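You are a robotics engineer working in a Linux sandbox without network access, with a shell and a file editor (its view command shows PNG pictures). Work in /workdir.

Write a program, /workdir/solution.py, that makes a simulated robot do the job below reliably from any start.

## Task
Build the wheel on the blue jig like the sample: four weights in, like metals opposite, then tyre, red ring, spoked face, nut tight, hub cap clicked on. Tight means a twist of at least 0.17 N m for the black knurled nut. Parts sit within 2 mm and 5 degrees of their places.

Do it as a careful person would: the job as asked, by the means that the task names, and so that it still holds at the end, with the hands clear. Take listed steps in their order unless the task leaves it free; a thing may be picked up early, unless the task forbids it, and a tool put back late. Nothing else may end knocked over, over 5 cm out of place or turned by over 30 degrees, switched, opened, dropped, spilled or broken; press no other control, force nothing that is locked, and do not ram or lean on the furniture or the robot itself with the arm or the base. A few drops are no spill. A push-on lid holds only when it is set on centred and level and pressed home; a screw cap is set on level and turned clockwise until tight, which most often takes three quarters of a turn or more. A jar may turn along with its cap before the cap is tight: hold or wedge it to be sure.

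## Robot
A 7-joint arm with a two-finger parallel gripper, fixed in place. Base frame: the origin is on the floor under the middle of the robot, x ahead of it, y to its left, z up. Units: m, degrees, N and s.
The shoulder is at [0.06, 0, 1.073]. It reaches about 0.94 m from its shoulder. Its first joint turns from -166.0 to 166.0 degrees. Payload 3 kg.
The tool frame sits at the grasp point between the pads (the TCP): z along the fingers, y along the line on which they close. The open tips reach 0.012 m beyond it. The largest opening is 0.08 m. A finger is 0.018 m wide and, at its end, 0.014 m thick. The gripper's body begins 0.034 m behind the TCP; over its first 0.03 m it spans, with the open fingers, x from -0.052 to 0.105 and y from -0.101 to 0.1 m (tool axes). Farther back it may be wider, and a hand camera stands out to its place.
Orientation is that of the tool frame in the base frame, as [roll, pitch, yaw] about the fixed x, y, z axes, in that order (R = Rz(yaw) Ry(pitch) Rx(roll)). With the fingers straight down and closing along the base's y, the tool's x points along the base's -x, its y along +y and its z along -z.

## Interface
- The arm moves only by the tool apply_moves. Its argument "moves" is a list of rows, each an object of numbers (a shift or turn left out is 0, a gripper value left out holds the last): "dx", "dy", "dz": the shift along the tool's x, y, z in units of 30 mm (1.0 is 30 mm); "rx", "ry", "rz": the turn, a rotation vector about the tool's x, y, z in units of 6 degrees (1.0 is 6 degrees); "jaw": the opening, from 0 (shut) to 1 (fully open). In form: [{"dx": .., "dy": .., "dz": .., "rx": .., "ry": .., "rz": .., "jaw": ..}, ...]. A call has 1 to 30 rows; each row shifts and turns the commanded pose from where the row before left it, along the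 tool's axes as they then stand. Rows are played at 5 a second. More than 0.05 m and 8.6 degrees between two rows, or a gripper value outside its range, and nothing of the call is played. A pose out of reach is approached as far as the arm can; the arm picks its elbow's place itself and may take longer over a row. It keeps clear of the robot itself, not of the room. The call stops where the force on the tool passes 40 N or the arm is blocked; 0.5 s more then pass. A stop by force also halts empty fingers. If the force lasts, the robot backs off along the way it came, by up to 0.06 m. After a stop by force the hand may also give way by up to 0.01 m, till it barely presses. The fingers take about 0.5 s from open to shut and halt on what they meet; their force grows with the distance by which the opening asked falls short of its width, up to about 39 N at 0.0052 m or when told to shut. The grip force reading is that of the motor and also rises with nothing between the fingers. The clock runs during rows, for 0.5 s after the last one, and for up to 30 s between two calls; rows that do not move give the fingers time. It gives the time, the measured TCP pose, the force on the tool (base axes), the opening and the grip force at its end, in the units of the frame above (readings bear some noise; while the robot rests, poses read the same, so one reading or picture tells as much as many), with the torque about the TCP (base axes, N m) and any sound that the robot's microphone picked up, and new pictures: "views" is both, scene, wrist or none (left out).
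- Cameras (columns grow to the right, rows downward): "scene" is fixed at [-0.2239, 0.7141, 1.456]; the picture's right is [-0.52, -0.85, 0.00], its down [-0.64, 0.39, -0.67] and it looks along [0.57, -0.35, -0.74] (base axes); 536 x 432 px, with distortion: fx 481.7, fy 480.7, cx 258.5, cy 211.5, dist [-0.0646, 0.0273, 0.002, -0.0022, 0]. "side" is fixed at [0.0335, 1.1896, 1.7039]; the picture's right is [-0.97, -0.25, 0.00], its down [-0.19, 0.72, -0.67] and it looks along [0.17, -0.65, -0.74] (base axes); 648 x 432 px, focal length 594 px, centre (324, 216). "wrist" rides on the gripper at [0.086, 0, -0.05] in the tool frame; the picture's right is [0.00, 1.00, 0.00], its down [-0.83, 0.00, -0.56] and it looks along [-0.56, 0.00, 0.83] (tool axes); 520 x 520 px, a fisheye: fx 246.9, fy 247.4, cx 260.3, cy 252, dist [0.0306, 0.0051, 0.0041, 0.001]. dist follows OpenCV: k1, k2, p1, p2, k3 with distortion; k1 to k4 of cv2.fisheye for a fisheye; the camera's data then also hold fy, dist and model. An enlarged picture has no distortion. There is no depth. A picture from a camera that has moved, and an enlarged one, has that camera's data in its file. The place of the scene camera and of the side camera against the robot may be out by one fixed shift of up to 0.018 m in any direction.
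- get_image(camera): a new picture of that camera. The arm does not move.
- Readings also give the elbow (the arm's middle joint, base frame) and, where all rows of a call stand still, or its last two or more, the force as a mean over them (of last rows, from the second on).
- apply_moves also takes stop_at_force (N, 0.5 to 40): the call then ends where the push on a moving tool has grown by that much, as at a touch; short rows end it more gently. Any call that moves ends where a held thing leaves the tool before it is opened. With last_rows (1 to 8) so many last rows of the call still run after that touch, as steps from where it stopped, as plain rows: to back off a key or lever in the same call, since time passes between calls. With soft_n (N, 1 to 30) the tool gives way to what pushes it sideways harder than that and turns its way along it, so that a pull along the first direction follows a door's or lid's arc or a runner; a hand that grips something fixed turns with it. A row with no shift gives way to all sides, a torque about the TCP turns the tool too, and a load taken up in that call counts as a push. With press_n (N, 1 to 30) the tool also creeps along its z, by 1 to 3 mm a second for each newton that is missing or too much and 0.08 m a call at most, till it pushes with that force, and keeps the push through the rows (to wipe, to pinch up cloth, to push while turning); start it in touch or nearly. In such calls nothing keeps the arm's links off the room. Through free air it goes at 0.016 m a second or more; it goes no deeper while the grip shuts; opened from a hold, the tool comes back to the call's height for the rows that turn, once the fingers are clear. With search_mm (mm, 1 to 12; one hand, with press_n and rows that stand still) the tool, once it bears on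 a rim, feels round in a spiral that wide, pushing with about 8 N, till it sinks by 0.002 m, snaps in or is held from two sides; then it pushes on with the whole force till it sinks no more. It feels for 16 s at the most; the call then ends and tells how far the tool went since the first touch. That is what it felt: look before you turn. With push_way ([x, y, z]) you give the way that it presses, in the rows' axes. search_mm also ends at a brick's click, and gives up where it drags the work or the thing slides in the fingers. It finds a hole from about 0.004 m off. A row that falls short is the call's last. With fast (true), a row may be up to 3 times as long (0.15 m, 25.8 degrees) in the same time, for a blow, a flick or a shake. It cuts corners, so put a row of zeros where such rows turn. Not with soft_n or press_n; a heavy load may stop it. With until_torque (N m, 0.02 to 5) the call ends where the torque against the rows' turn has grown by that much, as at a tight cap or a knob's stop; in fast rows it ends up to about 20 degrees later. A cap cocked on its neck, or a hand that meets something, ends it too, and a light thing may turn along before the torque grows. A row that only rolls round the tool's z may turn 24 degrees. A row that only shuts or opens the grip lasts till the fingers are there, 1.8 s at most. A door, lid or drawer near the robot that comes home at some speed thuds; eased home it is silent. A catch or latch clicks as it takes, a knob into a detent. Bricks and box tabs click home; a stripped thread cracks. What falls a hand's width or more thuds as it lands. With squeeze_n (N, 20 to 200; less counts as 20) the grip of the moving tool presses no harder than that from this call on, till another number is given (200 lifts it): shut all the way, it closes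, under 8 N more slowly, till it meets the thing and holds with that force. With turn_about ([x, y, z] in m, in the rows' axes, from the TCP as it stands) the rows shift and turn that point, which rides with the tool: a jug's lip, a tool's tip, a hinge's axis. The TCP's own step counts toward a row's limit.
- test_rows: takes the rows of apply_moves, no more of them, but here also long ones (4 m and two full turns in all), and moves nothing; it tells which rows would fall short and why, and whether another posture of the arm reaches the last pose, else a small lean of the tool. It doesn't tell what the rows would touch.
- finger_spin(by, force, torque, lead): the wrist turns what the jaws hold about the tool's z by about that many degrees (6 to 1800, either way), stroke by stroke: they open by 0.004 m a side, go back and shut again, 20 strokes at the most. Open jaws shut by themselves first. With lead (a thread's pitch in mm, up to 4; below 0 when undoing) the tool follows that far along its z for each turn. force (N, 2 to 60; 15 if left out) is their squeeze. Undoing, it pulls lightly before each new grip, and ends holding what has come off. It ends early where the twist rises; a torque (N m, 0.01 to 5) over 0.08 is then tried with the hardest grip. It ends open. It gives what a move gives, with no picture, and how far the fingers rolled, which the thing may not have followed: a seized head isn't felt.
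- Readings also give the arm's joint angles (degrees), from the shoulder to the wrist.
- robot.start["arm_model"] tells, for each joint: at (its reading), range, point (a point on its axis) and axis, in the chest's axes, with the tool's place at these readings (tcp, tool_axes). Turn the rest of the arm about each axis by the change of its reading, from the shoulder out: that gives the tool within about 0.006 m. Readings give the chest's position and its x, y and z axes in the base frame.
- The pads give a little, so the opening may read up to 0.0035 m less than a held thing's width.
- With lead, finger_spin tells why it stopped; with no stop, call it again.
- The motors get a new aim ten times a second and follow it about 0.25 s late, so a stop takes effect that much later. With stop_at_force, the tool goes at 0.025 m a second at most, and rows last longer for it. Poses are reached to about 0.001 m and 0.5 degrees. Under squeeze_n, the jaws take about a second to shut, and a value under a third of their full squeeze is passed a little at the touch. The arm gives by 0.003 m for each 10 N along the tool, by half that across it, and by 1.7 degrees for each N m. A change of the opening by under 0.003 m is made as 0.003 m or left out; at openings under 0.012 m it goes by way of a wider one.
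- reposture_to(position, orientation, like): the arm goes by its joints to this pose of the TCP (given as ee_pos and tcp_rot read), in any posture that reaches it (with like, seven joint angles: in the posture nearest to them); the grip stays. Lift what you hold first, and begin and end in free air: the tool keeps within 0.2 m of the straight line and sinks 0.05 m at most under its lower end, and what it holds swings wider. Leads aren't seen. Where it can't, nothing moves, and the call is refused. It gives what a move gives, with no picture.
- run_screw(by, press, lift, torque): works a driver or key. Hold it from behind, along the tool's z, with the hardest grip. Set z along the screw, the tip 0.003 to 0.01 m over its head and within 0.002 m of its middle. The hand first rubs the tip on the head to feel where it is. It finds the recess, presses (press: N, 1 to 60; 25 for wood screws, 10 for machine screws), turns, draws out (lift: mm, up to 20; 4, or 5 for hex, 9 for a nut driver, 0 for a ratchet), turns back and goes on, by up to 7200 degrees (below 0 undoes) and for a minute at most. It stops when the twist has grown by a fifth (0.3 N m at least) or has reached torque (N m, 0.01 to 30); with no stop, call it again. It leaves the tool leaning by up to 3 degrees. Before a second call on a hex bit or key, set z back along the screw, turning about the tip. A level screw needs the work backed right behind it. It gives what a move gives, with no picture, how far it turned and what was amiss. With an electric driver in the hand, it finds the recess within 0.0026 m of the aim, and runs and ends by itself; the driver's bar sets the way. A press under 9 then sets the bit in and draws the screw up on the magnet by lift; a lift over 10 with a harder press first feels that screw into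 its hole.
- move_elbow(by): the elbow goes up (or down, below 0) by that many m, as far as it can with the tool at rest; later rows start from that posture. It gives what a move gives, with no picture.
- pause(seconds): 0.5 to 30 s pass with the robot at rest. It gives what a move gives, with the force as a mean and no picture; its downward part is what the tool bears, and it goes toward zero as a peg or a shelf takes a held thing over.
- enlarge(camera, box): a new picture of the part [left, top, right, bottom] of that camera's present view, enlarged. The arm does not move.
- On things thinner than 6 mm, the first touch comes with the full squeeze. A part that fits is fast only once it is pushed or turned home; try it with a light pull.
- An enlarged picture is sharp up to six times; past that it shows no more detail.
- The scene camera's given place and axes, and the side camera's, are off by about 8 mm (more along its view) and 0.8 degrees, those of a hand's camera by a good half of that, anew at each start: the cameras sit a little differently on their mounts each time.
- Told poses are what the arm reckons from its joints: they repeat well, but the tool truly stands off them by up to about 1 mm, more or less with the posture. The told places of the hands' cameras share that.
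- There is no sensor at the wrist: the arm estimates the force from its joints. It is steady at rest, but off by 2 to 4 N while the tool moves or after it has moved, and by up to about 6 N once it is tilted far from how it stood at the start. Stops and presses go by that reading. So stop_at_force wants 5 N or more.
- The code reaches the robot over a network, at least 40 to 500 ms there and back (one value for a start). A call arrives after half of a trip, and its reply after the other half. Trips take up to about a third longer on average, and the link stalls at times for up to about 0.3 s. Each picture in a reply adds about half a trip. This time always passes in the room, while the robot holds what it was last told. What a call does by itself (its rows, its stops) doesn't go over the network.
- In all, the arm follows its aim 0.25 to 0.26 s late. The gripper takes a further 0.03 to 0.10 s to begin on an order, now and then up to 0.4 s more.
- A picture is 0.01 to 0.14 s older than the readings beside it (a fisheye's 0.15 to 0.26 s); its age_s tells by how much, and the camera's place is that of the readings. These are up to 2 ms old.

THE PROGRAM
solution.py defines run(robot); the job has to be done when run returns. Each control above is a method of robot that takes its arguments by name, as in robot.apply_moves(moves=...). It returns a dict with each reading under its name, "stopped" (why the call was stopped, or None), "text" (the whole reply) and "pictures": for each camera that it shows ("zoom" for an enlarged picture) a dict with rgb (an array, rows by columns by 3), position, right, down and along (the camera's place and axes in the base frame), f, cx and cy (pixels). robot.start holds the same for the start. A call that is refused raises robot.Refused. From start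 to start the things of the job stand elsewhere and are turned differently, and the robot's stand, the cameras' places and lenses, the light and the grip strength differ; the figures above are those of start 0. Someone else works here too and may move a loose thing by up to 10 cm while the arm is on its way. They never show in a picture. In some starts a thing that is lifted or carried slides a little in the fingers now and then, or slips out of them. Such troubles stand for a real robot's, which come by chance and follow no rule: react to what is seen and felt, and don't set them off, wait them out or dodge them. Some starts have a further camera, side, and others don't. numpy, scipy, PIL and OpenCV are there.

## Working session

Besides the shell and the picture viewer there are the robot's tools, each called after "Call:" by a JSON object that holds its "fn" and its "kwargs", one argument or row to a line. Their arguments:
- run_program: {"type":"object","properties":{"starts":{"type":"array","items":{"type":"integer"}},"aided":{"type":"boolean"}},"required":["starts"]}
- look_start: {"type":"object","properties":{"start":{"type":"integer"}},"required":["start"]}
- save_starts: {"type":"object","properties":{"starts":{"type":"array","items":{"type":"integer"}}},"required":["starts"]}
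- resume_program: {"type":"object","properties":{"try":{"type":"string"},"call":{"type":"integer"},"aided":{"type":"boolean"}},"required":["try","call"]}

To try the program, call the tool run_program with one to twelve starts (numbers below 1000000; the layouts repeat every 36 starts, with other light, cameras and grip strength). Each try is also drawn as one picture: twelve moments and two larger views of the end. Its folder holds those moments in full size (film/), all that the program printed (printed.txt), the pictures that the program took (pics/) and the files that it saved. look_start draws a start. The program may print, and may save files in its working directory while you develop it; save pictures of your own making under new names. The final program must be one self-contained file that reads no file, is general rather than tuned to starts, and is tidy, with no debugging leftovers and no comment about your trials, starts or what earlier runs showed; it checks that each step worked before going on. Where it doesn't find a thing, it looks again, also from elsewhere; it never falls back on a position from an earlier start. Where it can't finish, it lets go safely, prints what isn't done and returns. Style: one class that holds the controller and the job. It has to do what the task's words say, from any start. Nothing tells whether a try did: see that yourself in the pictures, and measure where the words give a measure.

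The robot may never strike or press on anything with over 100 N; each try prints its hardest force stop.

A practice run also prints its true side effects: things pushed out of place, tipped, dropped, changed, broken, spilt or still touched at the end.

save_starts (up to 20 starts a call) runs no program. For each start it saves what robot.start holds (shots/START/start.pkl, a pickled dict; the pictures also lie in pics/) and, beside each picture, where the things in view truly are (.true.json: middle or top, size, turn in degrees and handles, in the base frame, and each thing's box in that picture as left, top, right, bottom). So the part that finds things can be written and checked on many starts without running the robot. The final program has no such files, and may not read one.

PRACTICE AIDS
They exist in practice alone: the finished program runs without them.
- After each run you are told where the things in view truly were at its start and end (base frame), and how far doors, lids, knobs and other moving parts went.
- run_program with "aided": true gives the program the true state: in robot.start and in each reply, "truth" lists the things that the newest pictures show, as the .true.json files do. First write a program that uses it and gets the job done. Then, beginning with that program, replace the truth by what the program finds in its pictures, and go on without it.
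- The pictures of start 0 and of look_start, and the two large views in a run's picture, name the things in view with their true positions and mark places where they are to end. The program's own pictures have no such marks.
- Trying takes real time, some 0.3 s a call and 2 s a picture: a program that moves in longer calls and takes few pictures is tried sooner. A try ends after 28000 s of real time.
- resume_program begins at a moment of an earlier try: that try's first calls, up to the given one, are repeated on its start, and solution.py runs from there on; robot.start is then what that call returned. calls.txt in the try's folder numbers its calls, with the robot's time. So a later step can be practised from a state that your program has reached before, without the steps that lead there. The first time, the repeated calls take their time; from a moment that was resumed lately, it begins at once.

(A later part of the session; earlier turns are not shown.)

```bash
cd /workdir && cat src/d_plan.py
```

```text
def bluest_spot(views):
    """The place within reach that the most views show as a blue patch, and how clearly."""
    steps = np.arange(-1, 1, 4 * MM)
    grid = np.stack(np.meshgrid(steps + SHOULDER[0], steps, [BENCH + 8 * MM]), -1)[:, :, 0]
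    votes = np.zeros(grid.shape[:2], np.float32)
    for view in views:
        red, green, blue = np.float32(sample(view.picture["rgb"], project(view, grid))).transpose(2, 0, 1)
        votes += (blue > 1.9 * red + 10) & (blue > 1.25 * green) & ((grid - view.at) @ view.axes[:, 2] > 0)
    votes = cv2.GaussianBlur(votes, (0, 0), 8) * (apart(grid, SHOULDER) < 0.92)
    best = np.unravel_index(votes.argmax(), votes.shape)
    return grid[best], float(votes[best])


def map_values(bench, layer, points):
    """A layer of the bench map under some points."""
    cells = np.int32(np.round((points[..., :2] - bench.grid[0, 0, :2]) / MAP_CELL))
    cells = np.clip(cells, 0, np.array(layer.shape[::-1]) - 1)
    return layer[cells[..., 1], cells[..., 0]]


def room_round(mask):
    """For each cell of the bench map, how far the nearest cell of the mask is."""
    return cv2.distanceTransform(np.uint8(~mask), cv2.DIST_L2, 5).clip(0, 1000) * MAP_CELL


# ---------------------------------------------------------------- the hand's shape and its grips

def finger_points(opening):
    return MM * np.array([(x, side * (opening / MM / 2 + share * finger_thickness(z)), z)
                          for z in (12, 7, 1, -6, -13, -20, -28) for x in (-9, -4.5, 0, 4.5, 9)
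                          for side in (-1, 1) for share in (0, 0.33, 0.67, 1)
                          if z == 12 or abs(x) == 9 or share in (0, 1)])


BODY = MM * np.array(
    [(x, y, z) for y in range(-100, 101, 10) for x, z in ((-18, -34), (0, -34), (18, -34), (-30, -50),
                                                          (30, -50), (-32, -90), (32, -90))]
    + [(x, y, z) for y in (-16, 0, 16) for x, z in ((-38, -45), (-52, -45), (-52, -70), (55, -65),
                                                    (75, -62), (88, -56), (99, -52), (105, -62))]
    + [(*(50 * heading(a)[:2]), z) for a in range(0, 360, 30) for z in (-110, -150)])


def lowest_edge(lean):
    """Where the finger tips' lowest edge lies from the TCP, with the hand at yaw 0."""
    return hand_axes(0, lean) @ np.array([-9 * np.sign(lean), 0, 12]) * MM


def grips_on(kind):
    """Tool poses, in a standing part's own axes, that hold it; each with its cost."""
    shifts = (0, -2.5, 2.5, -4.5, 4.5) if kind.shape is WEIGHT else (0,)
    return [(Pose(np.array([shift * MM, side * MM, kind.tip * MM - lowest_edge(lean)[2]]), hand_axes(0, lean)),
             (lean / 12) ** 2 + (lean < 0) + (shift / 4) ** 2)
            for lean in (0, -15, 10, 17, 24, 30, 35, 40) for shift in shifts for side in {kind.side, -kind.side}]


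def grips_on_lying():
    """The same for a weight on its side; those that lean far can stand it up."""
    return [(compose(inverse(LYING), Pose(np.array([3 * MM, 0, 1.5 * MM - lowest_edge(lean)[2]]),
                                          hand_axes(yaw, lean))), 0.0)
            for yaw in (0, 180) for lean in (0, 20, 35, -26, -31, 45, 50)]


def all_round(place, step=6):
    return [upright(place, spin) for spin in range(0, 360, step)]


def middle(part):
    return part.pose.at + part.pose.axes[:, 2] * part.kind.shape.height / 2


def posts_of(shape, pose):
    """Upright cylinders (x, y, radius, top) that take in a part."""
    if tilt(pose) > 45:
        return [(*(pose.at + pose.axes[:, 2] * along * MM)[:2], 7 * MM, pose.at[2] + 6 * MM) for along in (4, 13, 22)]
    steps = {BARREL.height: [(58, -6), (37, 6), (29, 10), (24, 29), (7, 45), (4, 66)],
             TYRE.height: [(48, 36)], NUT.height: [(12.3, 10), (7, 13.5)]}
    return [(*pose.at[:2], r * MM, pose.at[2] + z * MM)
            for r, z in steps.get(shape.height, [(shape.radius / MM, shape.height / MM)])]


def can_reach(tool):
    yaw, _ = yaw_and_lean(tool.axes)
    outward = np.degrees(np.arctan2(tool.axes[:, 2] @ heading(bearing(tool.at)), -tool.axes[2, 2]))
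    return (spare_reach(tool) > 3 * MM and 72 < swing(tool.at, yaw) < 378
            and outward < min(46, 80 * apart(tool.at, SHOULDER) - 12))
```

```bash
cd /workdir && cat src/e_job.py
```

```text
class WheelBuilder:
    """Drives the robot through the job. A step that goes wrong raises RuntimeError."""

    def __init__(self, robot):
        self.robot, self.reading = robot, robot.start
        self.lens = robot.start["pictures"]["wrist"]
        self.camera_on_tool = compose(inverse(self.tool), Pose(*view_of(self.lens)[1:]))
        self.mount = np.zeros(6)
        self.wheel = self.bench = None
        self.stack = [(BARREL, HERE)]
        self.parts = [SimpleNamespace(key=key, kind=KINDS[key], seat=upright(np.r_[x, y, KINDS[key].seat] * MM),
                                      pose=None, seen_at=None, proud=None, done=False) for key, x, y in ORDER]
        self.bumps = []
        self.holding = self.grip = None

    # ------------------------------------------------------------ moving

    @property
    def tool(self):
        axes = Rotation.from_euler("xyz", self.reading["tcp_rot"], degrees=True).as_matrix()
        return Pose(np.array(self.reading["ee_pos"]), axes)

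    def rows_through(self, poses, pace):
        rows, last = [], self.tool
        for pose in poses:
            shift, twist = pose.at - last.at, turn_between(last.axes, pose.axes)
            count = max(1, int(np.ceil(max(np.linalg.norm(shift) / 0.046, np.linalg.norm(twist) / 8.2) / pace)))
            for i in range(count):
                step = np.r_[shift @ last.axes @ turn(twist * i / count) / 0.03, twist / 6] / count
                rows.append(dict(zip(("dx", "dy", "dz", "rx", "ry", "rz"), step.tolist())))
            last = pose
        return rows

    def play(self, poses, pace=1.0, rest=0, jaw=None, **options):
        """Moves the tool through some poses; tells whether the move ran to its end."""
        rows = self.rows_through(poses, pace) + [{} for _ in range(rest)]
        if jaw is not None:
            rows[0]["jaw"] = float(np.clip(jaw / 0.08, 0, 1))
        if pace > 1:
            options["fast"] = True
        for first in range(0, len(rows), 30):
            self.reading = self.robot.apply_moves(moves=rows[first:first + 30], **options)
            if self.holding and self.reading["grip_width"] < (self.holding.kind.width - 5) * MM:
                lost, self.holding = self.holding, None
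                lost.seen_at = self.tool.at
                raise RuntimeError(f"the {lost.kind.name} slipped out of the fingers")
            if self.reading["stopped"]:
                return False
        return True

    def set_jaw(self, opening):
        self.play([], rest=1, jaw=opening)

    def rise(self, by):
        self.play([Pose(self.tool.at + by * UP, self.tool.axes)])

    def feel_to(self, goal, force=7.0, rest=0):
        """Moves slowly to a pose and stops at a touch; tells how far over it the tool ended."""
        self.play([goal], rest=rest, stop_at_force=force)
        return self.tool.at[2] - goal.at[2]

    def built(self):
        """The (shape, pose) of the barrel and of what is on it so far."""
        return [(shape, compose(self.wheel, place)) for shape, place in self.stack] if self.wheel else []

    def posts(self, but=None, more=()):
        """All known things as upright cylinders: x, y, radius and top."""
        things = self.built() + list(more)
        things += [(part.kind.shape, part.pose) for part in self.parts if part.pose and part is not but]
        posts = [post for thing in things for post in posts_of(*thing)]
        return np.array(posts + self.bumps + [(0, 0, 2, BENCH)])

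    def lift_needed(self, tool):
        """How far the tool has to rise for the hand and its load to pass over everything near."""
        points = np.r_[finger_points(self.reading["grip_width"])[::3], BODY]
        if self.holding:
            shape, place = self.holding.kind.shape, inverse(self.grip)
            points = np.r_[points, place.at + shape.radius * heading(np.arange(0, 360, 20)) @ place.axes.T]
        points, posts = tool.at + points @ tool.axes.T, self.posts()
        near = np.linalg.norm(points[:, None, :2] - posts[:, :2], axis=-1) < posts[:, 2] + 25 * MM
        tops = (near * posts[:, 3]).max(1)
        if self.bench:
            tops = np.maximum(tops, BENCH + map_values(self.bench, self.bench.skyline, points))
        return float((np.maximum(tops, BENCH + 20 * MM) - points[:, 2]).max() + 10 * MM)

    def route(self, goal, pace):
        """Poses along an arc round the robot, within reach and over all things, to above the goal."""
        ends = []
        for pose in (self.tool, goal):
            yaw, lean = yaw_and_lean(pose.axes)
            ends.append(np.array([bearing(pose.at), apart(pose.at, SHOULDER), pose.at[2], swing(pose.at, yaw), lean]))
        change = np.abs(ends[1] - ends[0])
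        length = max(apart(self.tool.at, goal.at) / 0.04, (change[0] + np.hypot(*change[3:])) / 8)
        count = int(length / pace) + 1
        poses = [self.tool]
        for share in np.arange(1, count) / count:
            angle, radius, z, swung, lean = ends[0] + share * (ends[1] - ends[0])
            poses.append(within_reach(Pose(polar(angle, radius, max(z, 0.8)), hand_axes(angle + swung, lean))))
        poses.append(goal)
        floors = np.array([pose.at[2] + self.lift_needed(pose) for pose in poses])
        floors = np.max([floors, np.r_[floors[1:], 0], np.r_[0, floors[:-1]]], 0)
        return [Pose(np.r_[pose.at[:2], max(pose.at[2], floor)], pose.axes) for pose, floor in zip(poses, floors)]

    def travel(self, goal, rest=2, **options):
        """Goes to a pose over the top of all things, and comes straight down on it."""
        pace = 1.0 if self.holding else 2.0
        poses = self.route(goal, pace)
        if poses[0].at[2] > self.tool.at[2] + 3 * MM:
            self.play(poses[:1])
        lower = poses[-1].at[2] > goal.at[2] + 3 * MM
        arrived = self.play(poses[1:], pace, **({} if lower else dict(options, rest=rest)))
        if arrived and lower:
            arrived = self.play([goal], rest=rest, **options)
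        if not arrived or np.linalg.norm(self.tool.at - goal.at) > 10 * MM:
            raise RuntimeError("the arm didn't get where it was sent")

    # ------------------------------------------------------------ looking

    def zoom(self, place, radius):
        """An enlarged wrist picture of all within a radius of a place."""
        camera = nudged(compose(self.tool, self.camera_on_tool), self.mount)
        half = np.clip(self.lens["f"] * radius / np.linalg.norm(place - camera.at), 35, 150)
        centre = np.clip(project(View(self.lens, *camera), place), half, len(self.lens["rgb"]) - 1 - half)
        box = [int(v) for v in np.r_[centre - half, centre + half]]
        return view_of(self.robot.enlarge(camera="wrist", box=box)["pictures"]["zoom"], self.mount)

    def screen(self, things=()):
        """A test for points that lie in the fingers or in some (shape, pose) things."""
        tool, opening = self.tool, self.reading["grip_width"]
        return lambda points: np.any([is_finger(tool, opening, points)]
                                     + [is_inside(*thing, points) for thing in things], 0)

    def hover_over(self, place, aside=0.04, away=0.1, swung=360, lean=None, **options):
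        """Brings a place into the wrist camera's view, `away` beyond the fingers."""
        if lean is None:
            lean = np.clip(150 * (apart(place, SHOULDER) - 0.6), 0, 35)
        axes = hand_axes(bearing(place) + swung, lean)
        goal = within_reach(Pose(place - axes @ np.array([aside, 0, away]), axes))
        self.travel(within_reach(Pose(goal.at + max(self.lift_needed(goal), 0) * UP, axes)), **options)

    def sweep(self, bearings):
        """Wide wrist pictures of the bench from high up, along some bearings from the robot."""
        pictures, radii = [], [0.47, 0.63, 0.79]
        for angle in bearings:
            for radius in radii:
                self.travel(Pose(polar(angle, radius, 0.99), hand_axes(angle, 15)), jaw=0.08, views="wrist")
                pictures.append(self.reading["pictures"]["wrist"])
            radii.reverse()
        return pictures

    def views(self, pictures):
        return [view_of(picture, self.mount) for picture in pictures]

    def find_wheel(self):
        """Finds the barrel on its jig and measures the camera's mount on it; returns the pictures taken."""
        place, clear = bluest_spot(self.views(self.robot.start["pictures"].values()))
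        ahead = bearing(place if clear > 0.03 else self.tool.at)
        pictures = []
        for offsets in ((30, 15, 0, -15, -30), (-45, -60, -75), (45, 60, 75)):
            pictures += self.sweep([ahead + offset for offset in offsets if abs(ahead + offset) < 150])
            place, clear = bluest_spot(self.views(pictures))
            if clear > 0.3 and self.calibrate(np.r_[place[:2], FOOT]):
                return pictures
        raise RuntimeError("the barrel on the blue jig wasn't found")

    def calibrate(self, foot):
        self.wheel, spins, reach, sightings = upright(foot), range(0, 90, 10), 30, []
        for swung, lean, aside, away in ((360, 35, 0, 0.085), (360, 10, 0, 0.075), (270, 0, 0, 0.075),
                                         (180, 0, 0, 0.075), (180, 0, -0.06, 0.16)):
            self.hover_over(foot + 34 * MM * UP, aside, away, swung, lean, rest=3)
            view = self.zoom(foot + 34 * MM * UP, 0.05)
            guesses = [upright(foot + z * MM * UP, spin) for spin in spins for z in (0, -6, 6)]
            pose, quality = fit_pose(view, self.stack, guesses, (20, 20, 10, 2, 2, 10), reach, self.screen())
            if quality > 0.5:
                sightings.append((view, pose))
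                foot, spins, reach = np.r_[pose.at[:2], FOOT], [azimuth(pose.axes[:, 0])], 15
        if len(sightings) < 4:
            return False
        self.mount, wheel, _ = fit_mount(sightings)
        self.wheel = upright(wheel.at, (azimuth(wheel.axes[:, 0]) + 60) % 90 - 60)
        return True

    def sight(self, part, place, reach):
        """The pose of a loose part near a place on the bench, or None if it isn't there."""
        shape = part.kind.shape
        view = self.zoom(place + shape.height / 2 * UP, max(shape.radius, 13 * MM) + (reach + 6) * MM)
        pose, quality = fit_loose(view, part.key, place, reach, self.screen())
        return settled(view, shape, pose) if quality > 0.36 else None

    def claim(self, part, spots):
        """Takes a close look at likely spots until the part is seen at one."""
        taken = [(middle(other), other.kind.shape.radius + 6 * MM) for other in self.parts if other.pose]
        taken.append((self.wheel.at, 0.03))
        free = [place for score, place in spots if score > 0.25 and all(apart(place, at) > r for at, r in taken)]
        for place in free[:3]:
            self.hover_over(place + part.kind.shape.height * UP)
            part.pose = self.sight(part, place, 14)
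            if part.pose:
                part.seen_at = part.pose.at
                return

    def claim_all(self, pictures):
        """Looks for all missing parts in some wide pictures; tells whether none is missing now."""
        missing = [part for part in self.parts if not part.pose and part.proud is None]
        spots = candidates(self.views(pictures), {part.key for part in missing})
        for part in sorted(missing, key=lambda part: -part.kind.shape.radius):
            self.claim(part, spots[part.key])
        return all(part.pose for part in missing)

    def search(self, near=None):
        """Looks for the missing parts: round a place first, then over more and more of the bench."""
        pictures = []
        if near is not None:
            for aside in (-6, 6):
                self.hover_over(polar(bearing(near) + aside, apart(near, SHOULDER), BENCH), 0.05, 0.17,
                                jaw=0.08, views="wrist")
                pictures.append(self.reading["pictures"]["wrist"])
            if self.claim_all(pictures):
                return
        for offsets in ((-22, -7, 8, 23, 38), (53, 68, -37, -52)):
            pictures += self.sweep([bearing(self.wheel.at) + offset for offset in offsets])
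            if self.claim_all(pictures):
                return

    def survey(self):
        pictures = self.find_wheel()
        if not self.claim_all(pictures):
            self.search()
        known = [(middle(part), part.kind.shape.radius + 12 * MM) for part in self.parts if part.pose]
        self.bench = bench_map(self.views(pictures), known + [(self.wheel.at, 0.06)])

    # ------------------------------------------------------------ planning

    def costs(self, tools, opening, posts):
        """How awkward each tool pose is: endless if out of reach or if the hand would touch something."""
        costs = np.full(len(tools), np.inf)
        fingers = finger_points(opening)
        for i, tool in enumerate(tools):
            if not can_reach(tool):
                continue
            points = tool.at + np.r_[fingers, BODY] @ tool.axes.T
            near = posts[:-1][apart(posts[:-1, :3], tool.at) < posts[:-1, 2] + 0.17]
            beside = np.linalg.norm(points[:, None, :2] - near[:, :2], axis=-1) - near[:, 2]
            gaps = np.maximum(beside, points[:, 2:] - near[:, 3]).min(1, initial=1.0)
            heights = points[:, 2] - BENCH
            gap = min(gaps[:len(fingers)].min(), gaps[len(fingers):].min() - 2 * MM, heights[len(fingers):].min())
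            if gap < 0.3 * MM or heights.min() < 0.5 * MM:
                continue
            low = heights[:len(fingers)] < 16 * MM
            room = map_values(self.bench, self.bench.room, points[:len(fingers)][low]).min(initial=1.0)
            sunk = map_values(self.bench, self.bench.heights, points) - heights
            costs[i] = (8 * ramp(gap, 6 * MM, 0) ** 2 + 8 * ramp(room, 16 * MM, 0) ** 2
                        + 12 * ramp(sunk[:len(fingers)].max(), -3 * MM, 3 * MM) + 2 * ramp(sunk.max(), 0, 20 * MM)
                        + 4 * ramp(spare_reach(tool), 15 * MM, 0) ** 2
                        + ((swing(tool.at, yaw_and_lean(tool.axes)[0]) - 300) / 250) ** 2)
        return costs

    def best_pose(self, poses, grip, opening, posts):
        """Of a part's possible poses, the one where a grip suits the arm best, and its cost."""
        costs = self.costs([compose(pose, grip) for pose in poses], opening, posts)
        return poses[costs.argmin()], costs.min()

    def plan(self, part, goals, more=()):
        """The best grip that takes a part from where it is to one of some goal poses, or None."""
        if tilt(part.pose) > 45:
            grips = grips_on_lying()
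            starts = [compose(upright(middle(part) - 6 * MM * UP, azimuth(part.pose.axes[:, 2]) + end), LYING)
                      for end in (0, 180)]
        else:
            grips, starts = grips_on(part.kind), all_round(part.pose.at)
        posts, best = self.posts(part, more), SimpleNamespace(cost=np.inf)
        for grip, cost in sorted(grips, key=lambda entry: entry[1]):
< truncated lines 275-289 >
...heel.at)
                 - (apart(grid, self.wheel.at) < 0.17) - (np.abs(apart(grid, SHOULDER) - 0.63) > 0.14))
        spots = []
        while len(spots) < 4:
            spots.append(grid[merit.argmax()])
            merit[apart(grid, spots[-1]) < 0.06] -= 1
        return spots

    def on_wheel(self, part, height):
        """The place on the wheel for a part's underside, `height` mm over the barrel's foot."""
        return compose(self.wheel, upright(np.r_[part.seat.at[:2], height * MM])).at

    def wheel_goals(self, part):
        return all_round(self.on_wheel(part, part.kind.release), 3)

    # ------------------------------------------------------------ handling

    def take(self, part, goals):
        """Picks a part up with a grip that suits one of some goals; tells whether there is such a grip."""
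        opening = (part.kind.width + 9) * MM
        for _ in range(4):
            plan = self.plan(part, goals)
            if not plan:
                return False
            grasp = compose(plan.start, plan.grip)
            self.travel(Pose(grasp.at + 45 * MM * UP, grasp.axes), jaw=opening)
            before = part.pose
            part.pose = self.sight(part, resting_place(part.kind.shape, before), 8)
            if not part.pose:
                raise RuntimeError(f"the {part.kind.name} is no longer where it was")
            shift = resting_place(part.kind.shape, part.pose) - resting_place(part.kind.shape, before)
            if np.linalg.norm(shift) < 4 * MM and abs(part.pose.axes[:, 2] @ before.axes[:, 2]) > 0.995:
                break
        grasp = Pose(grasp.at + shift, grasp.axes)
        self.play([Pose(grasp.at + 35 * MM * UP, grasp.axes)])
        if self.feel_to(grasp) > 2 * MM:
            tips = self.tool.at + finger_points(opening)[:40:3] @ self.tool.axes.T
            self.bumps += [(*tip[:2], 4 * MM, tips[:, 2].min()) for tip in tips]
            raise RuntimeError(f"the fingers met something beside the {part.kind.name}")
        self.set_jaw(0)
        start, part.pose = Pose(plan.start.at + shift, plan.start.axes), None
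        if not -3.5 < self.reading["grip_width"] / MM - part.kind.width < 1.5:
            self.set_jaw(opening)
            raise RuntimeError(f"the fingers didn't close on the {part.kind.name}")
        self.holding, self.grip = part, compose(inverse(start), self.tool)
        self.grip.at[1] = plan.grip.at[1]
        return True

    def check_grip(self):
        """Measures how the held part really sits in the fingers."""
        shape, pose = self.holding.kind.shape, compose(self.tool, inverse(self.grip))
        view = self.zoom(pose.at + pose.axes[:, 2] * shape.height / 2, max(shape.radius, 13 * MM) + 10 * MM)
        guesses = [nudged(pose, (0, 0, z, 0, tipped, 0)) for z in (0, -3) for tipped in (0, -6, 6, -12, 12)]
        pose, quality = fit_pose(view, [(shape, HERE)], guesses, (3, 0.7, 2, 1.5, 5, 0), 7, self.screen(self.built()))
        if quality > 0.35:
            self.grip = compose(inverse(pose), self.tool)

    def check_wheel(self):
        """Measures the wheel's place anew, past the held part: the barrel has some play on the jig."""
        view = self.zoom(self.wheel.at + 40 * MM * UP, 0.042)
        held = [(self.holding.kind.shape, compose(self.tool, inverse(self.grip)))]
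        guesses = [nudged(self.wheel, (0, 0, 0, 0, 0, spin)) for spin in (0, -5, 5)]
        pose, quality = fit_pose(view, self.stack, guesses, (1, 1, 0.4, 0.1, 0.1, 4), 3, self.screen(held))
        if quality > 0.45:
            self.wheel = upright(pose.at, azimuth(pose.axes[:, 0]))

    def let_go(self, by=4):
        self.holding = None
        self.set_jaw(self.reading["grip_width"] + by * MM)

    def put_down(self, goals):
        """Sets the held part on the bench in one of some poses."""
        part = self.holding
        for _ in range(2):
            goal, _ = self.best_pose(goals, self.grip, (part.kind.width + 6) * MM, self.posts())
            tool = compose(goal, self.grip)
            self.travel(Pose(tool.at + 20 * MM * UP, tool.axes))
            self.check_grip()
        tool = compose(goal, self.grip)
        self.feel_to(Pose(tool.at - 1 * MM * UP, tool.axes), force=5)
        self.let_go(8)
        part.pose = goal if tilt(goal) > 45 else upright(goal.at)
        part.seen_at = goal.at
        self.rise(40 * MM)

    def bench_goals(self, near, postures):
        return [compose(pose, posture) for spot in self.free_spots(near) for pose in all_round(spot, 15)
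                for posture in postures]

    def set_aside(self, part):
        """Moves a part to a roomy place, standing it up if it lies on its side and the arm can do so there."""
        nearly_up = [nudged(HERE, (0, 0, 0.7, 0, tipped, 0)) for tipped in (-8, 8)]
        for postures in ([HERE],) if tilt(part.pose) < 45 else (nearly_up, [LYING]):
            goals = self.bench_goals(part.pose.at, postures)
            if self.take(part, goals):
                return self.put_down(goals)
        raise RuntimeError(f"the hand can't get at the {part.kind.name}")

    def find(self, part):
        if not part.pose:
            self.search(part.seen_at)
        if not part.pose:
            raise RuntimeError(f"the {part.kind.name} wasn't found")

    def make_room(self, part):
        """Moves a part away in good time if the growing wheel would keep the hand from it."""
        self.find(part)
        later = [(other.kind.shape, compose(self.wheel, other.seat)) for other in self.parts
                 if other.kind.seat < part.kind.seat]
        if apart(part.pose.at, self.wheel.at) < 0.16 and not self.plan(part, self.wheel_goals(part), later):
            self.set_aside(part)

    def fetch(self, part):
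        """Picks a part up so that it can be put on the wheel, moving it elsewhere first if need be."""
        self.find(part)
        for _ in range(4):
            if tilt(part.pose) < 45 and self.take(part, self.wheel_goals(part)):
                return
            self.set_aside(part)
        raise RuntimeError(f"no grip takes the {part.kind.name} to the wheel")

    # ------------------------------------------------------------ building

    def line_up(self, part):
        """Brings the held part just over its place; returns the tool's pose for letting it go."""
        kind = part.kind
        goal, _ = self.best_pose(self.wheel_goals(part), self.grip, (kind.width + 3) * MM, self.posts())
        over = (max(kind.entry, 66 * (kind.shape is TYRE)) + 12 - kind.release) * MM * UP
        tool, spin = compose(goal, self.grip), azimuth(goal.axes[:, 0])
        for _ in range(3):
            self.travel(Pose(tool.at + over, tool.axes))
            self.check_grip()
            self.check_wheel()
            before, tool = tool, compose(upright(self.on_wheel(part, kind.release), spin), self.grip)
            if np.linalg.norm(turn_between(before.axes, tool.axes)) < 3 and apart(before.at, tool.at) < 4 * MM:
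                break
        return tool

    def insert(self, part):
        """Lowers the held part into its place, feeling for the way in where it catches."""
        kind = part.kind
        for _ in range(3):
            tool = self.line_up(part)
            self.play([Pose(tool.at + (kind.entry + 7 - kind.release) * MM * UP, tool.axes)])
            self.feel_to(Pose(tool.at + (kind.entry + 2 - kind.release) * MM * UP, tool.axes))
            if self.feel_to(tool) < 1.5 * MM:
                return
            self.play([], rest=10, press_n=8, search_mm=3, push_way=(-UP @ self.tool.axes).tolist())
            if self.tool.at[2] - tool.at[2] < 1.5 * MM:
                return
        raise RuntimeError(f"the {kind.name} didn't go into its place")

    def press(self, height, opening, force):
        """Presses down with both finger tips, `opening` mm apart, on what ends `height` mm over the foot."""
        place, posts = self.wheel.at + (height + 4) * MM * UP, self.posts()
        choices = []
        for lean in (0, 10, 17, 24, 30, 36):
            grip = Pose(-lowest_edge(lean), hand_axes(0, lean))
            pose, cost = self.best_pose(all_round(place), grip, opening * MM, posts)
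            choices.append((cost + (lean / 12) ** 2, compose(pose, grip)))
        tool = min(choices, key=lambda choice: choice[0])[1]
        self.travel(Pose(tool.at + 22 * MM * UP, tool.axes), rest=0, jaw=opening * MM)
        self.feel_to(Pose(tool.at - (5 + 0.4 * force) * MM * UP, tool.axes), force)
        self.rise(30 * MM)

    def longest_stroke(self, nut):
        """Tool poses for the longest clockwise stroke round the seated nut, at most half a turn."""
        strokes = []
        for grip, cost in grips_on(nut.kind):
            tools = [compose(pose, grip) for pose in all_round(self.on_wheel(nut, nut.kind.seat), STROKE_STEP)]
            tools.sort(key=lambda tool: -swing(tool.at, yaw_and_lean(tool.axes)[0]))
            costs = self.costs(tools, (nut.kind.width + 7) * MM, self.posts())
            strokes += [(last - first - 2 * cost - costs[first:last].max() / 2, tools[first:last])
                        for first in range(len(tools) - 2) for last in range(first + 3, min(first + 24, len(tools)))]
        merit, stroke = max(strokes, key=lambda entry: entry[0])
        if merit == -np.inf:
            raise RuntimeError("the hand can't turn the nut")
        return stroke

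    def screw_down(self, nut, height):
        """Turns the nut on the stud, `height` mm over its seat, stroke by stroke until it is tight."""
        stroke, opening = self.longest_stroke(nut), (nut.kind.width + 7) * MM
        drops = THREAD_PITCH * STROKE_STEP / 360 * np.arange(len(stroke))
        self.travel(Pose(stroke[0].at + height * MM * UP, stroke[0].axes), jaw=opening)
        while height > -2 * THREAD_PITCH:
            poses = [Pose(tool.at + max(height - drop, 0) * MM * UP, tool.axes) for tool, drop in zip(stroke, drops)]
            self.set_jaw(0)
            free = self.play(poses[1:], until_torque=TIGHT)
            turned = int(np.argmin([np.linalg.norm(turn_between(pose.axes, self.tool.axes)) for pose in poses]))
            height -= drops[turned]
            log('stroke', free, turned, len(poses), height)
            self.set_jaw(opening)
            if not free and turned <= 3:
                self.experiment(poses)
                return
            self.play([Pose(tool.at + max(height, 0) * MM * UP, tool.axes) for tool in stroke[:turned + 1:3][::-1]], pace=3)
        raise RuntimeError("the nut doesn't get tight")

    def experiment(self, poses):
        global VERBOSE
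        VERBOSE = True
        self.play(poses[:1], rest=2)
        self.set_jaw(0)
        for pose in poses[1:6]:
            for _ in range(2):
                tool = self.tool
                r = turn(-4 * UP); c = self.wheel.at
                self.play([Pose(c + r @ (tool.at - c), r @ tool.axes)], pace=0.3, rest=2)
        self.set_jaw(0.032)
        VERBOSE = False

    def pose_on_wheel(self, part):
        """Where a part that was put on the wheel is, from a look from above and one from the side."""
        shape, seat = part.kind.shape, compose(self.wheel, part.seat)
        guesses = [nudged(seat, (0, 0, z, 0, 0, 0)) for z in (0, 4, 9, 14)]
        top, lines, feet = upright(shape.height * UP), 0, 0
        for swung, lean, aside in ((360, 30, 0.01), (270, 0, -0.02)):
            self.hover_over(self.wheel.at + 55 * MM * UP, aside, 0.08, swung, lean, jaw=0.08)
            view = self.zoom(compose(seat, top).at, max(shape.radius, 0.025) + 0.008)
            pose, quality = fit_pose(view, [(shape, HERE)], guesses, (3, 3, 2, 3, 3, 0), 4, self.screen(self.built()))
            if quality < 0.35:
                return None
            point = compose(pose, top).at
            across = np.eye(3) - np.outer(unit(point - view.at), unit(point - view.at))
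            lines, feet = lines + across, feet + across @ point
        return compose(Pose(np.linalg.solve(lines, feet), pose.axes), inverse(top))

    def fit_part(self, part):
        """Puts a part on the wheel, or goes on with one that is there already, and checks how it sits."""
        kind = part.kind
        if part.proud is None:
            self.fetch(part)
            self.insert(part)
            if part.key == "cap":
                self.feel_to(Pose(self.tool.at - 14 * MM * UP, self.tool.axes), 25)
            self.let_go()
            part.proud = kind.release - kind.seat
            self.rise(30 * MM)
        elif part.key == "tyre":
            self.press(kind.seat + TYRE.height / MM, 62, 20)
        elif part.key == "cap":
            self.press(kind.seat + CAP.height / MM, 0, 28)
        if part.key == "nut":
            self.screw_down(part, part.proud)
        pose = self.pose_on_wheel(part)
        if not pose:
            part.proud = None
            raise RuntimeError(f"the {kind.name} isn't on the wheel")
        miss = (pose.at - compose(self.wheel, part.seat).at) / MM
        log('MISS', part.key, miss, round(tilt(pose), 1))
        if np.abs(miss).max() > 1.8 or tilt(pose) > (8 if kind.shape.radius < 0.015 else 4):
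            if part.key in ("tyre", "nut", "cap") and np.hypot(*miss[:2]) < 3:
                part.proud = miss[2]
            else:
                part.proud, part.pose = None, pose
            raise RuntimeError(f"the {kind.name} doesn't sit in its place")
        self.stack.append((kind.shape, part.seat))
        part.done = True

    def free_hand(self):
        """Leaves the hand empty and over all things."""
        if self.holding:
            part = self.holding
            standing = tilt(compose(self.tool, inverse(self.grip))) < 45
            self.put_down(self.bench_goals(self.tool.at, [HERE if standing else LYING]))
        elif self.reading["grip_force"] > 5:
            self.let_go()
        self.rise(max(self.lift_needed(self.tool), 5 * MM))

    def persist(self, step, *what, tries=6):
        """Tries a step until it works."""
        for left in reversed(range(tries)):
            try:
                self.free_hand()
                return step(*what)
            except (RuntimeError, self.robot.Refused) as trouble:
                if not left:
                    raise
                print(f"Trying again: {trouble}")

    def build(self):
        try:
            self.persist(self.survey, tries=3)
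            for part in self.parts:
                self.persist(self.make_room, part)
            for part in self.parts:
                self.persist(self.fit_part, part)
        except (RuntimeError, self.robot.Refused) as trouble:
            print(f"Giving up: {trouble}")
        try:
            self.persist(self.rise, 50 * MM)
        except (RuntimeError, self.robot.Refused) as trouble:
            print(f"The hand may not be clear: {trouble}")
        left = [part.kind.name for part in self.parts if not part.done]
        print("Not done: " + ", ".join(left) if left else "The wheel is built.")
```

```bash
cd /workdir && sed -n 268,295p src/e_job.py; cat src/b_vis.py
```

```text
            grips = grips_on_lying()
            starts = [compose(upright(middle(part) - 6 * MM * UP, azimuth(part.pose.axes[:, 2]) + end), LYING)
                      for end in (0, 180)]
        else:
            grips, starts = grips_on(part.kind), all_round(part.pose.at)
        posts, best = self.posts(part, more), SimpleNamespace(cost=np.inf)
        for grip, cost in sorted(grips, key=lambda entry: entry[1]):
            if cost < best.cost:
                start, taking = self.best_pose(starts, grip, (part.kind.width + 9) * MM, posts)
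                if cost + taking < best.cost:
                    goal, leaving = self.best_pose(goals, grip, (part.kind.width + 3) * MM, posts)
                    if cost + taking + leaving < best.cost:
                        best = SimpleNamespace(cost=cost + taking + leaving, grip=grip, start=start, goal=goal)
        return best if best.cost < np.inf else None

    def free_spots(self, near):
        """A few roomy places on the bench, in easy reach and clear of the wheel."""
        grid = self.bench.grid[::4, ::4].reshape(-1, 3)
        posts = self.posts()[:-1]
        room = (np.linalg.norm(grid[:, None, :2] - posts[:, :2], axis=-1) - posts[:, 2]).min(1)
        room = np.minimum(room, map_values(self.bench, self.bench.elbow_room, grid))
        merit = (np.minimum(room, 0.09) - 0.1 * apart(grid, near) - 0.1 * apart(grid, self.wheel.at)
                 - (apart(grid, self.wheel.at) < 0.17) - (np.abs(apart(grid, SHOULDER) - 0.63) > 0.14))
        spots = []
        while len(spots) < 4:
            spots.append(grid[merit.argmax()])
            merit[apart(grid, spots[-1]) < 0.06] -= 1
        return spots


# ---------------------------------------------------------------- pictures

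def view_of(picture, mount=np.zeros(6)):
    """A picture with its camera's pose, corrected by the error of the camera's mount."""
    told = Rotation.from_matrix(np.stack([picture[k] for k in ("right", "down", "along")], 1))
    return View(picture, *nudged(Pose(np.asarray(picture["position"]), told.as_matrix()), mount))


def project(view, points):
    lens = view.picture
    q = (points - view.at) @ view.axes
    k = lens.get("dist")
    if lens.get("model") == "fisheye":
        r = np.hypot(q[..., 0], q[..., 1]) + 1e-9
        t = np.arctan2(r, q[..., 2])
        s = t * t
        xy = q[..., :2] * (t * (1 + s * (k[0] + s * (k[1] + s * (k[2] + s * k[3])))) / r)[..., None]
    else:
        xy = q[..., :2] / np.maximum(q[..., 2:], 1e-6)
        if k is not None:
            s = np.minimum((xy * xy).sum(-1, keepdims=True), 1.0)
            xy = xy * (1 + s * (k[0] + s * k[1]))
    return (lens["cx"], lens["cy"]) + xy * (lens["f"], lens.get("fy", lens["f"]))


def in_frame(view, pixels):
    height, width = view.picture["rgb"].shape[:2]
    return ((pixels > 3) & (pixels < (width - 4, height - 4))).all(-1)


def sample(image, pixels):
    """The image's values at a two-dimensional array of pixels."""
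    return cv2.remap(image, np.float32(pixels), None, cv2.INTER_LINEAR)


def is_inside(shape, pose, points):
    q = (points - pose.at) @ pose.axes / (0.1 * MM)
    rows = np.clip(np.int32(q[..., 2] + 10.5), 0, shape.solid.shape[0] - 1)
    columns = np.minimum(np.int32(np.hypot(q[..., 0], q[..., 1]) + 0.5), shape.solid.shape[1] - 1)
    return shape.solid[rows, columns]


def finger_thickness(z):
    """In mm, at z mm along the tool."""
    return np.interp(-z, (-12, 6, 24, 34), (14, 15.5, 26, 26))


def is_finger(tool, opening, points):
    x, y, z = np.moveaxis((points - tool.at) @ tool.axes / MM, -1, 0)
    depth = np.abs(y) - opening / MM / 2
    return (np.abs(x) < 10) & (z < 13) & (depth > 0.3) & (depth < finger_thickness(z) + 1)


def edges_of(shape, eye):
    """Points on a shape's edges and on its outline as seen from `eye`, and the edges' directions."""
    points, ways = [], []
    for x, y, r, z in shape.circles:
        angles = np.linspace(0, 360, int(30 + 2.5 * r), endpoint=False)
        points.append((x, y, z) + r * heading(angles))
        ways.append(heading(angles + 90))
    for r, low, high in shape.walls:
        half = np.degrees(np.arccos(min(r * MM / np.hypot(*eye[:2]), 1.0)))
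        heights = np.arange(low + 0.7, high - 0.5, 1.0)[:, None]
        for angle in azimuth(eye) + np.array([-half, half]):
            points.append(r * heading(angle) + heights * UP)
            ways.append(np.ones_like(heights) * UP)
    return np.concatenate(points) * MM, np.concatenate(ways)


def visible_edges(view, group, pose, is_screen):
    """The edges that show of a group of (shape, pose within the group), in the group's axes."""
    points, ways = [], []
    for shape, place in group:
        whole = compose(pose, place)
        on, along = edges_of(shape, (view.at - whole.at) @ whole.axes)
        points.append(place.at + on @ place.axes.T)
        ways.append(along @ place.axes.T)
    points, ways = np.concatenate(points), np.concatenate(ways)
    world = pose.at + points @ pose.axes.T
    steps = np.r_[np.arange(0.4, 6, 0.4), np.arange(6, 75, 1.0)] * MM
    sights = unit(view.at - world)
    rays = world[:, None] + sights[:, None] * steps[:, None]
    hidden = is_screen(rays) | (np.abs((sights * (ways @ pose.axes.T)).sum(1, keepdims=True)) > 0.95)
    for shape, place in group:
        hidden |= is_inside(shape, compose(pose, place), rays)
    shown = ~hidden.any(1) & in_frame(view, project(view, world))
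    return points[shown], ways[shown]


def edge_pixels(view, pose, points, ways):
    """Where edge points lie in the picture, and the normals of their edges there."""
    pixels = project(view, pose.at + points @ pose.axes.T)
    ahead = unit(project(view, pose.at + (points + 0.1 * MM * ways) @ pose.axes.T) - pixels)
    return pixels, ahead[:, ::-1] * (1, -1)


def slopes(rgb, blur):
    """The colour gradients along the columns and rows, and the strength from which one counts."""
    soft = cv2.GaussianBlur(np.float32(rgb), (0, 0), blur)
    across, down = (cv2.Sobel(soft, cv2.CV_32F, *way, scale=0.125) for way in ((1, 0), (0, 1)))
    return across, down, (1.2 + 0.022 * soft.mean(-1)) / np.sqrt(blur)


def best_shift(field, pixels, normals, reach):
    """The shift in the picture that lays the most model edges on like-directed picture edges."""
    steps = np.arange(-int(reach / 2), int(reach / 2) + 1) * 2
    shifts = np.stack(np.meshgrid(steps, steps), -1).reshape(-1, 2)
    shifts = shifts[np.hypot(*shifts.T) <= reach]
    doubled = np.stack([normals[:, 0] ** 2 - normals[:, 1] ** 2, 2 * normals.prod(1)], -1)
    scores = np.concatenate([(sample(field, block[:, None] + pixels) * doubled).sum((1, 2))
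                             for block in np.array_split(shifts, len(shifts) // 4000 + 1)])
    return shifts[scores.argmax()], scores.max() / (len(pixels) + 20)


def snap(gradients, pixels, normals, window):
    """For each edge point: how far along its normal the picture's edge lies, and how sure it is."""
    offsets = np.arange(-window - 1, window + 1.1, 0.5)
    across, down, floor = (sample(g, pixels[:, None] + normals[:, None] * offsets[:, None]) for g in gradients)
    nx, ny = normals[:, 0, None, None], normals[:, 1, None, None]
    strength = np.linalg.norm(across * nx + down * ny, axis=-1)
    askew = np.linalg.norm(across * ny - down * nx, axis=-1)
    sure = np.clip(strength ** 2 - 3 * askew ** 2, 0, None) / (strength ** 2 + floor ** 2 + 1e-6)
    before, at, after = strength[:, :-2], strength[:, 1:-1], strength[:, 2:]
    peaks = (at >= before) & (at > after)
    merit = peaks * sure[:, 1:-1] * np.exp(-0.5 * (offsets[1:-1] / window) ** 2)
    best = np.arange(len(pixels)), merit.argmax(1)
    bend = np.maximum(2 * at[best] - before[best] - after[best], 1e-6)
    fine = np.clip(0.25 * (after[best] - before[best]) / bend, -0.25, 0.25)
    return offsets[1:-1][best[1]] + fine, (peaks * sure[:, 1:-1])[best]


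def fit_pose(view, group, guesses, spread, reach, is_screen):
    """Lays a group's edges on the picture. Returns its pose and the share of its edges found.

    The search runs `reach` mm round each guess; `spread` tells how free the pose is along and
    about its own axes (mm, degrees); `is_screen` tells which points lie in something else.
    """
    rgb, spread = view.picture["rgb"], np.maximum(spread, 1e-3)
    across, down, floor = slopes(rgb, 2.0)
    field = np.stack([(across ** 2 - down ** 2).sum(-1), 2 * (across * down).sum(-1)], -1)
    field /= ((across ** 2 + down ** 2).sum(-1) + floor ** 2)[..., None]
    scale = view.picture["f"] * MM / np.linalg.norm(guesses[0].at - view.at)
    ranked = []
    for guess in guesses:
        points, ways = visible_edges(view, group, guess, is_screen)
        if len(points) >= 15:
            pixels, normals = edge_pixels(view, guess, points, ways)
            ranked.append((*best_shift(field, pixels, normals, reach * scale), guess, points, ways))
    gradients, found = slopes(rgb, 1.0), [(guesses[0], 0.0)]
    for shift, _, guess, points, ways in sorted(ranked, key=lambda entry: -entry[1])[:3]:
        step = np.zeros(6)
        for window in (0, 6, 5, 4, 3, 2, 2, 1.5):
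            pose = nudged(guess, step)
            if window in (6, 3):
                points, ways = visible_edges(view, group, pose, is_screen)
                if len(points) < 15:
                    break
            pixels, normals = edge_pixels(view, pose, points, ways)
            offsets, sure = snap(gradients, pixels, normals, window) if window else (normals @ shift, 1.0)
            moved = [edge_pixels(view, nudged(guess, step + d), points, ways)[0] for d in 0.01 * np.eye(6)]
            jacobian = 100 * ((moved - pixels) * normals).sum(-1).T * spread
            change = np.zeros(6)
            for _ in range(6):
                misses = (offsets - jacobian @ change) / (0.4 * window or np.inf)
                weighted = jacobian.T * sure / (1 + misses ** 2) ** 2 * 100 / len(points)
                change = np.linalg.solve(weighted @ jacobian + np.eye(6), weighted @ offsets - step / spread)
            step = step + change * spread
        else:
            found.append((nudged(guess, step), float((sure * (np.abs(offsets) < 1.2)).mean())))
    return max(found, key=lambda entry: entry[1])


def fit_mount(sightings):
    """The camera's mount error that makes sightings (told view, pose seen) of one upright thing agree."""
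    def misses(x):
        thing, rows = upright(x[6:9] * MM, x[9]), [x[:6] / (4, 4, 10, 1, 1, 1), [(x[8] - FOOT / MM) / 0.5]]
        for view, pose in sightings:
            camera = Pose(view.at, view.axes)
            seen = compose(nudged(camera, x[:6]), compose(inverse(camera), pose))
            twist = turn_between(thing.axes, seen.axes)
            twist[2] = (twist[2] + 45) % 90 - 45
            rows += [(compose(seen, TOP_OF_BARREL).at - compose(thing, TOP_OF_BARREL).at) / (0.3 * MM), twist / 0.15]
        return np.concatenate(rows)

    first = sightings[0][1]
    x = least_squares(misses, np.r_[np.zeros(6), first.at / MM, azimuth(first.axes[:, 0])], loss="soft_l1")
    return x.x[:6], upright(x.x[6:9] * MM, x.x[9]), float(np.abs(x.fun[7:]).max())


def resting_place(shape, pose):
    """The point that a standing or lying part rests on."""
    if tilt(pose) < 45:
        return pose.at
    return pose.at + pose.axes[:, 2] * shape.height / 2 - shape.radius * UP


def settled(view, shape, pose):
    """A fitted pose set level, and slid along the line of sight onto the bench if it is that near."""
    place = resting_place(shape, pose)
    if abs(place[2] - BENCH) < 2.2 * MM:
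        sight = place + min(shape.height, 2 * shape.radius) * UP - view.at
        place = place + sight / sight[2] * (BENCH - place[2])
    return upright(place) if tilt(pose) < 45 else compose(upright(place, azimuth(pose.axes[:, 2])), LYING)
```

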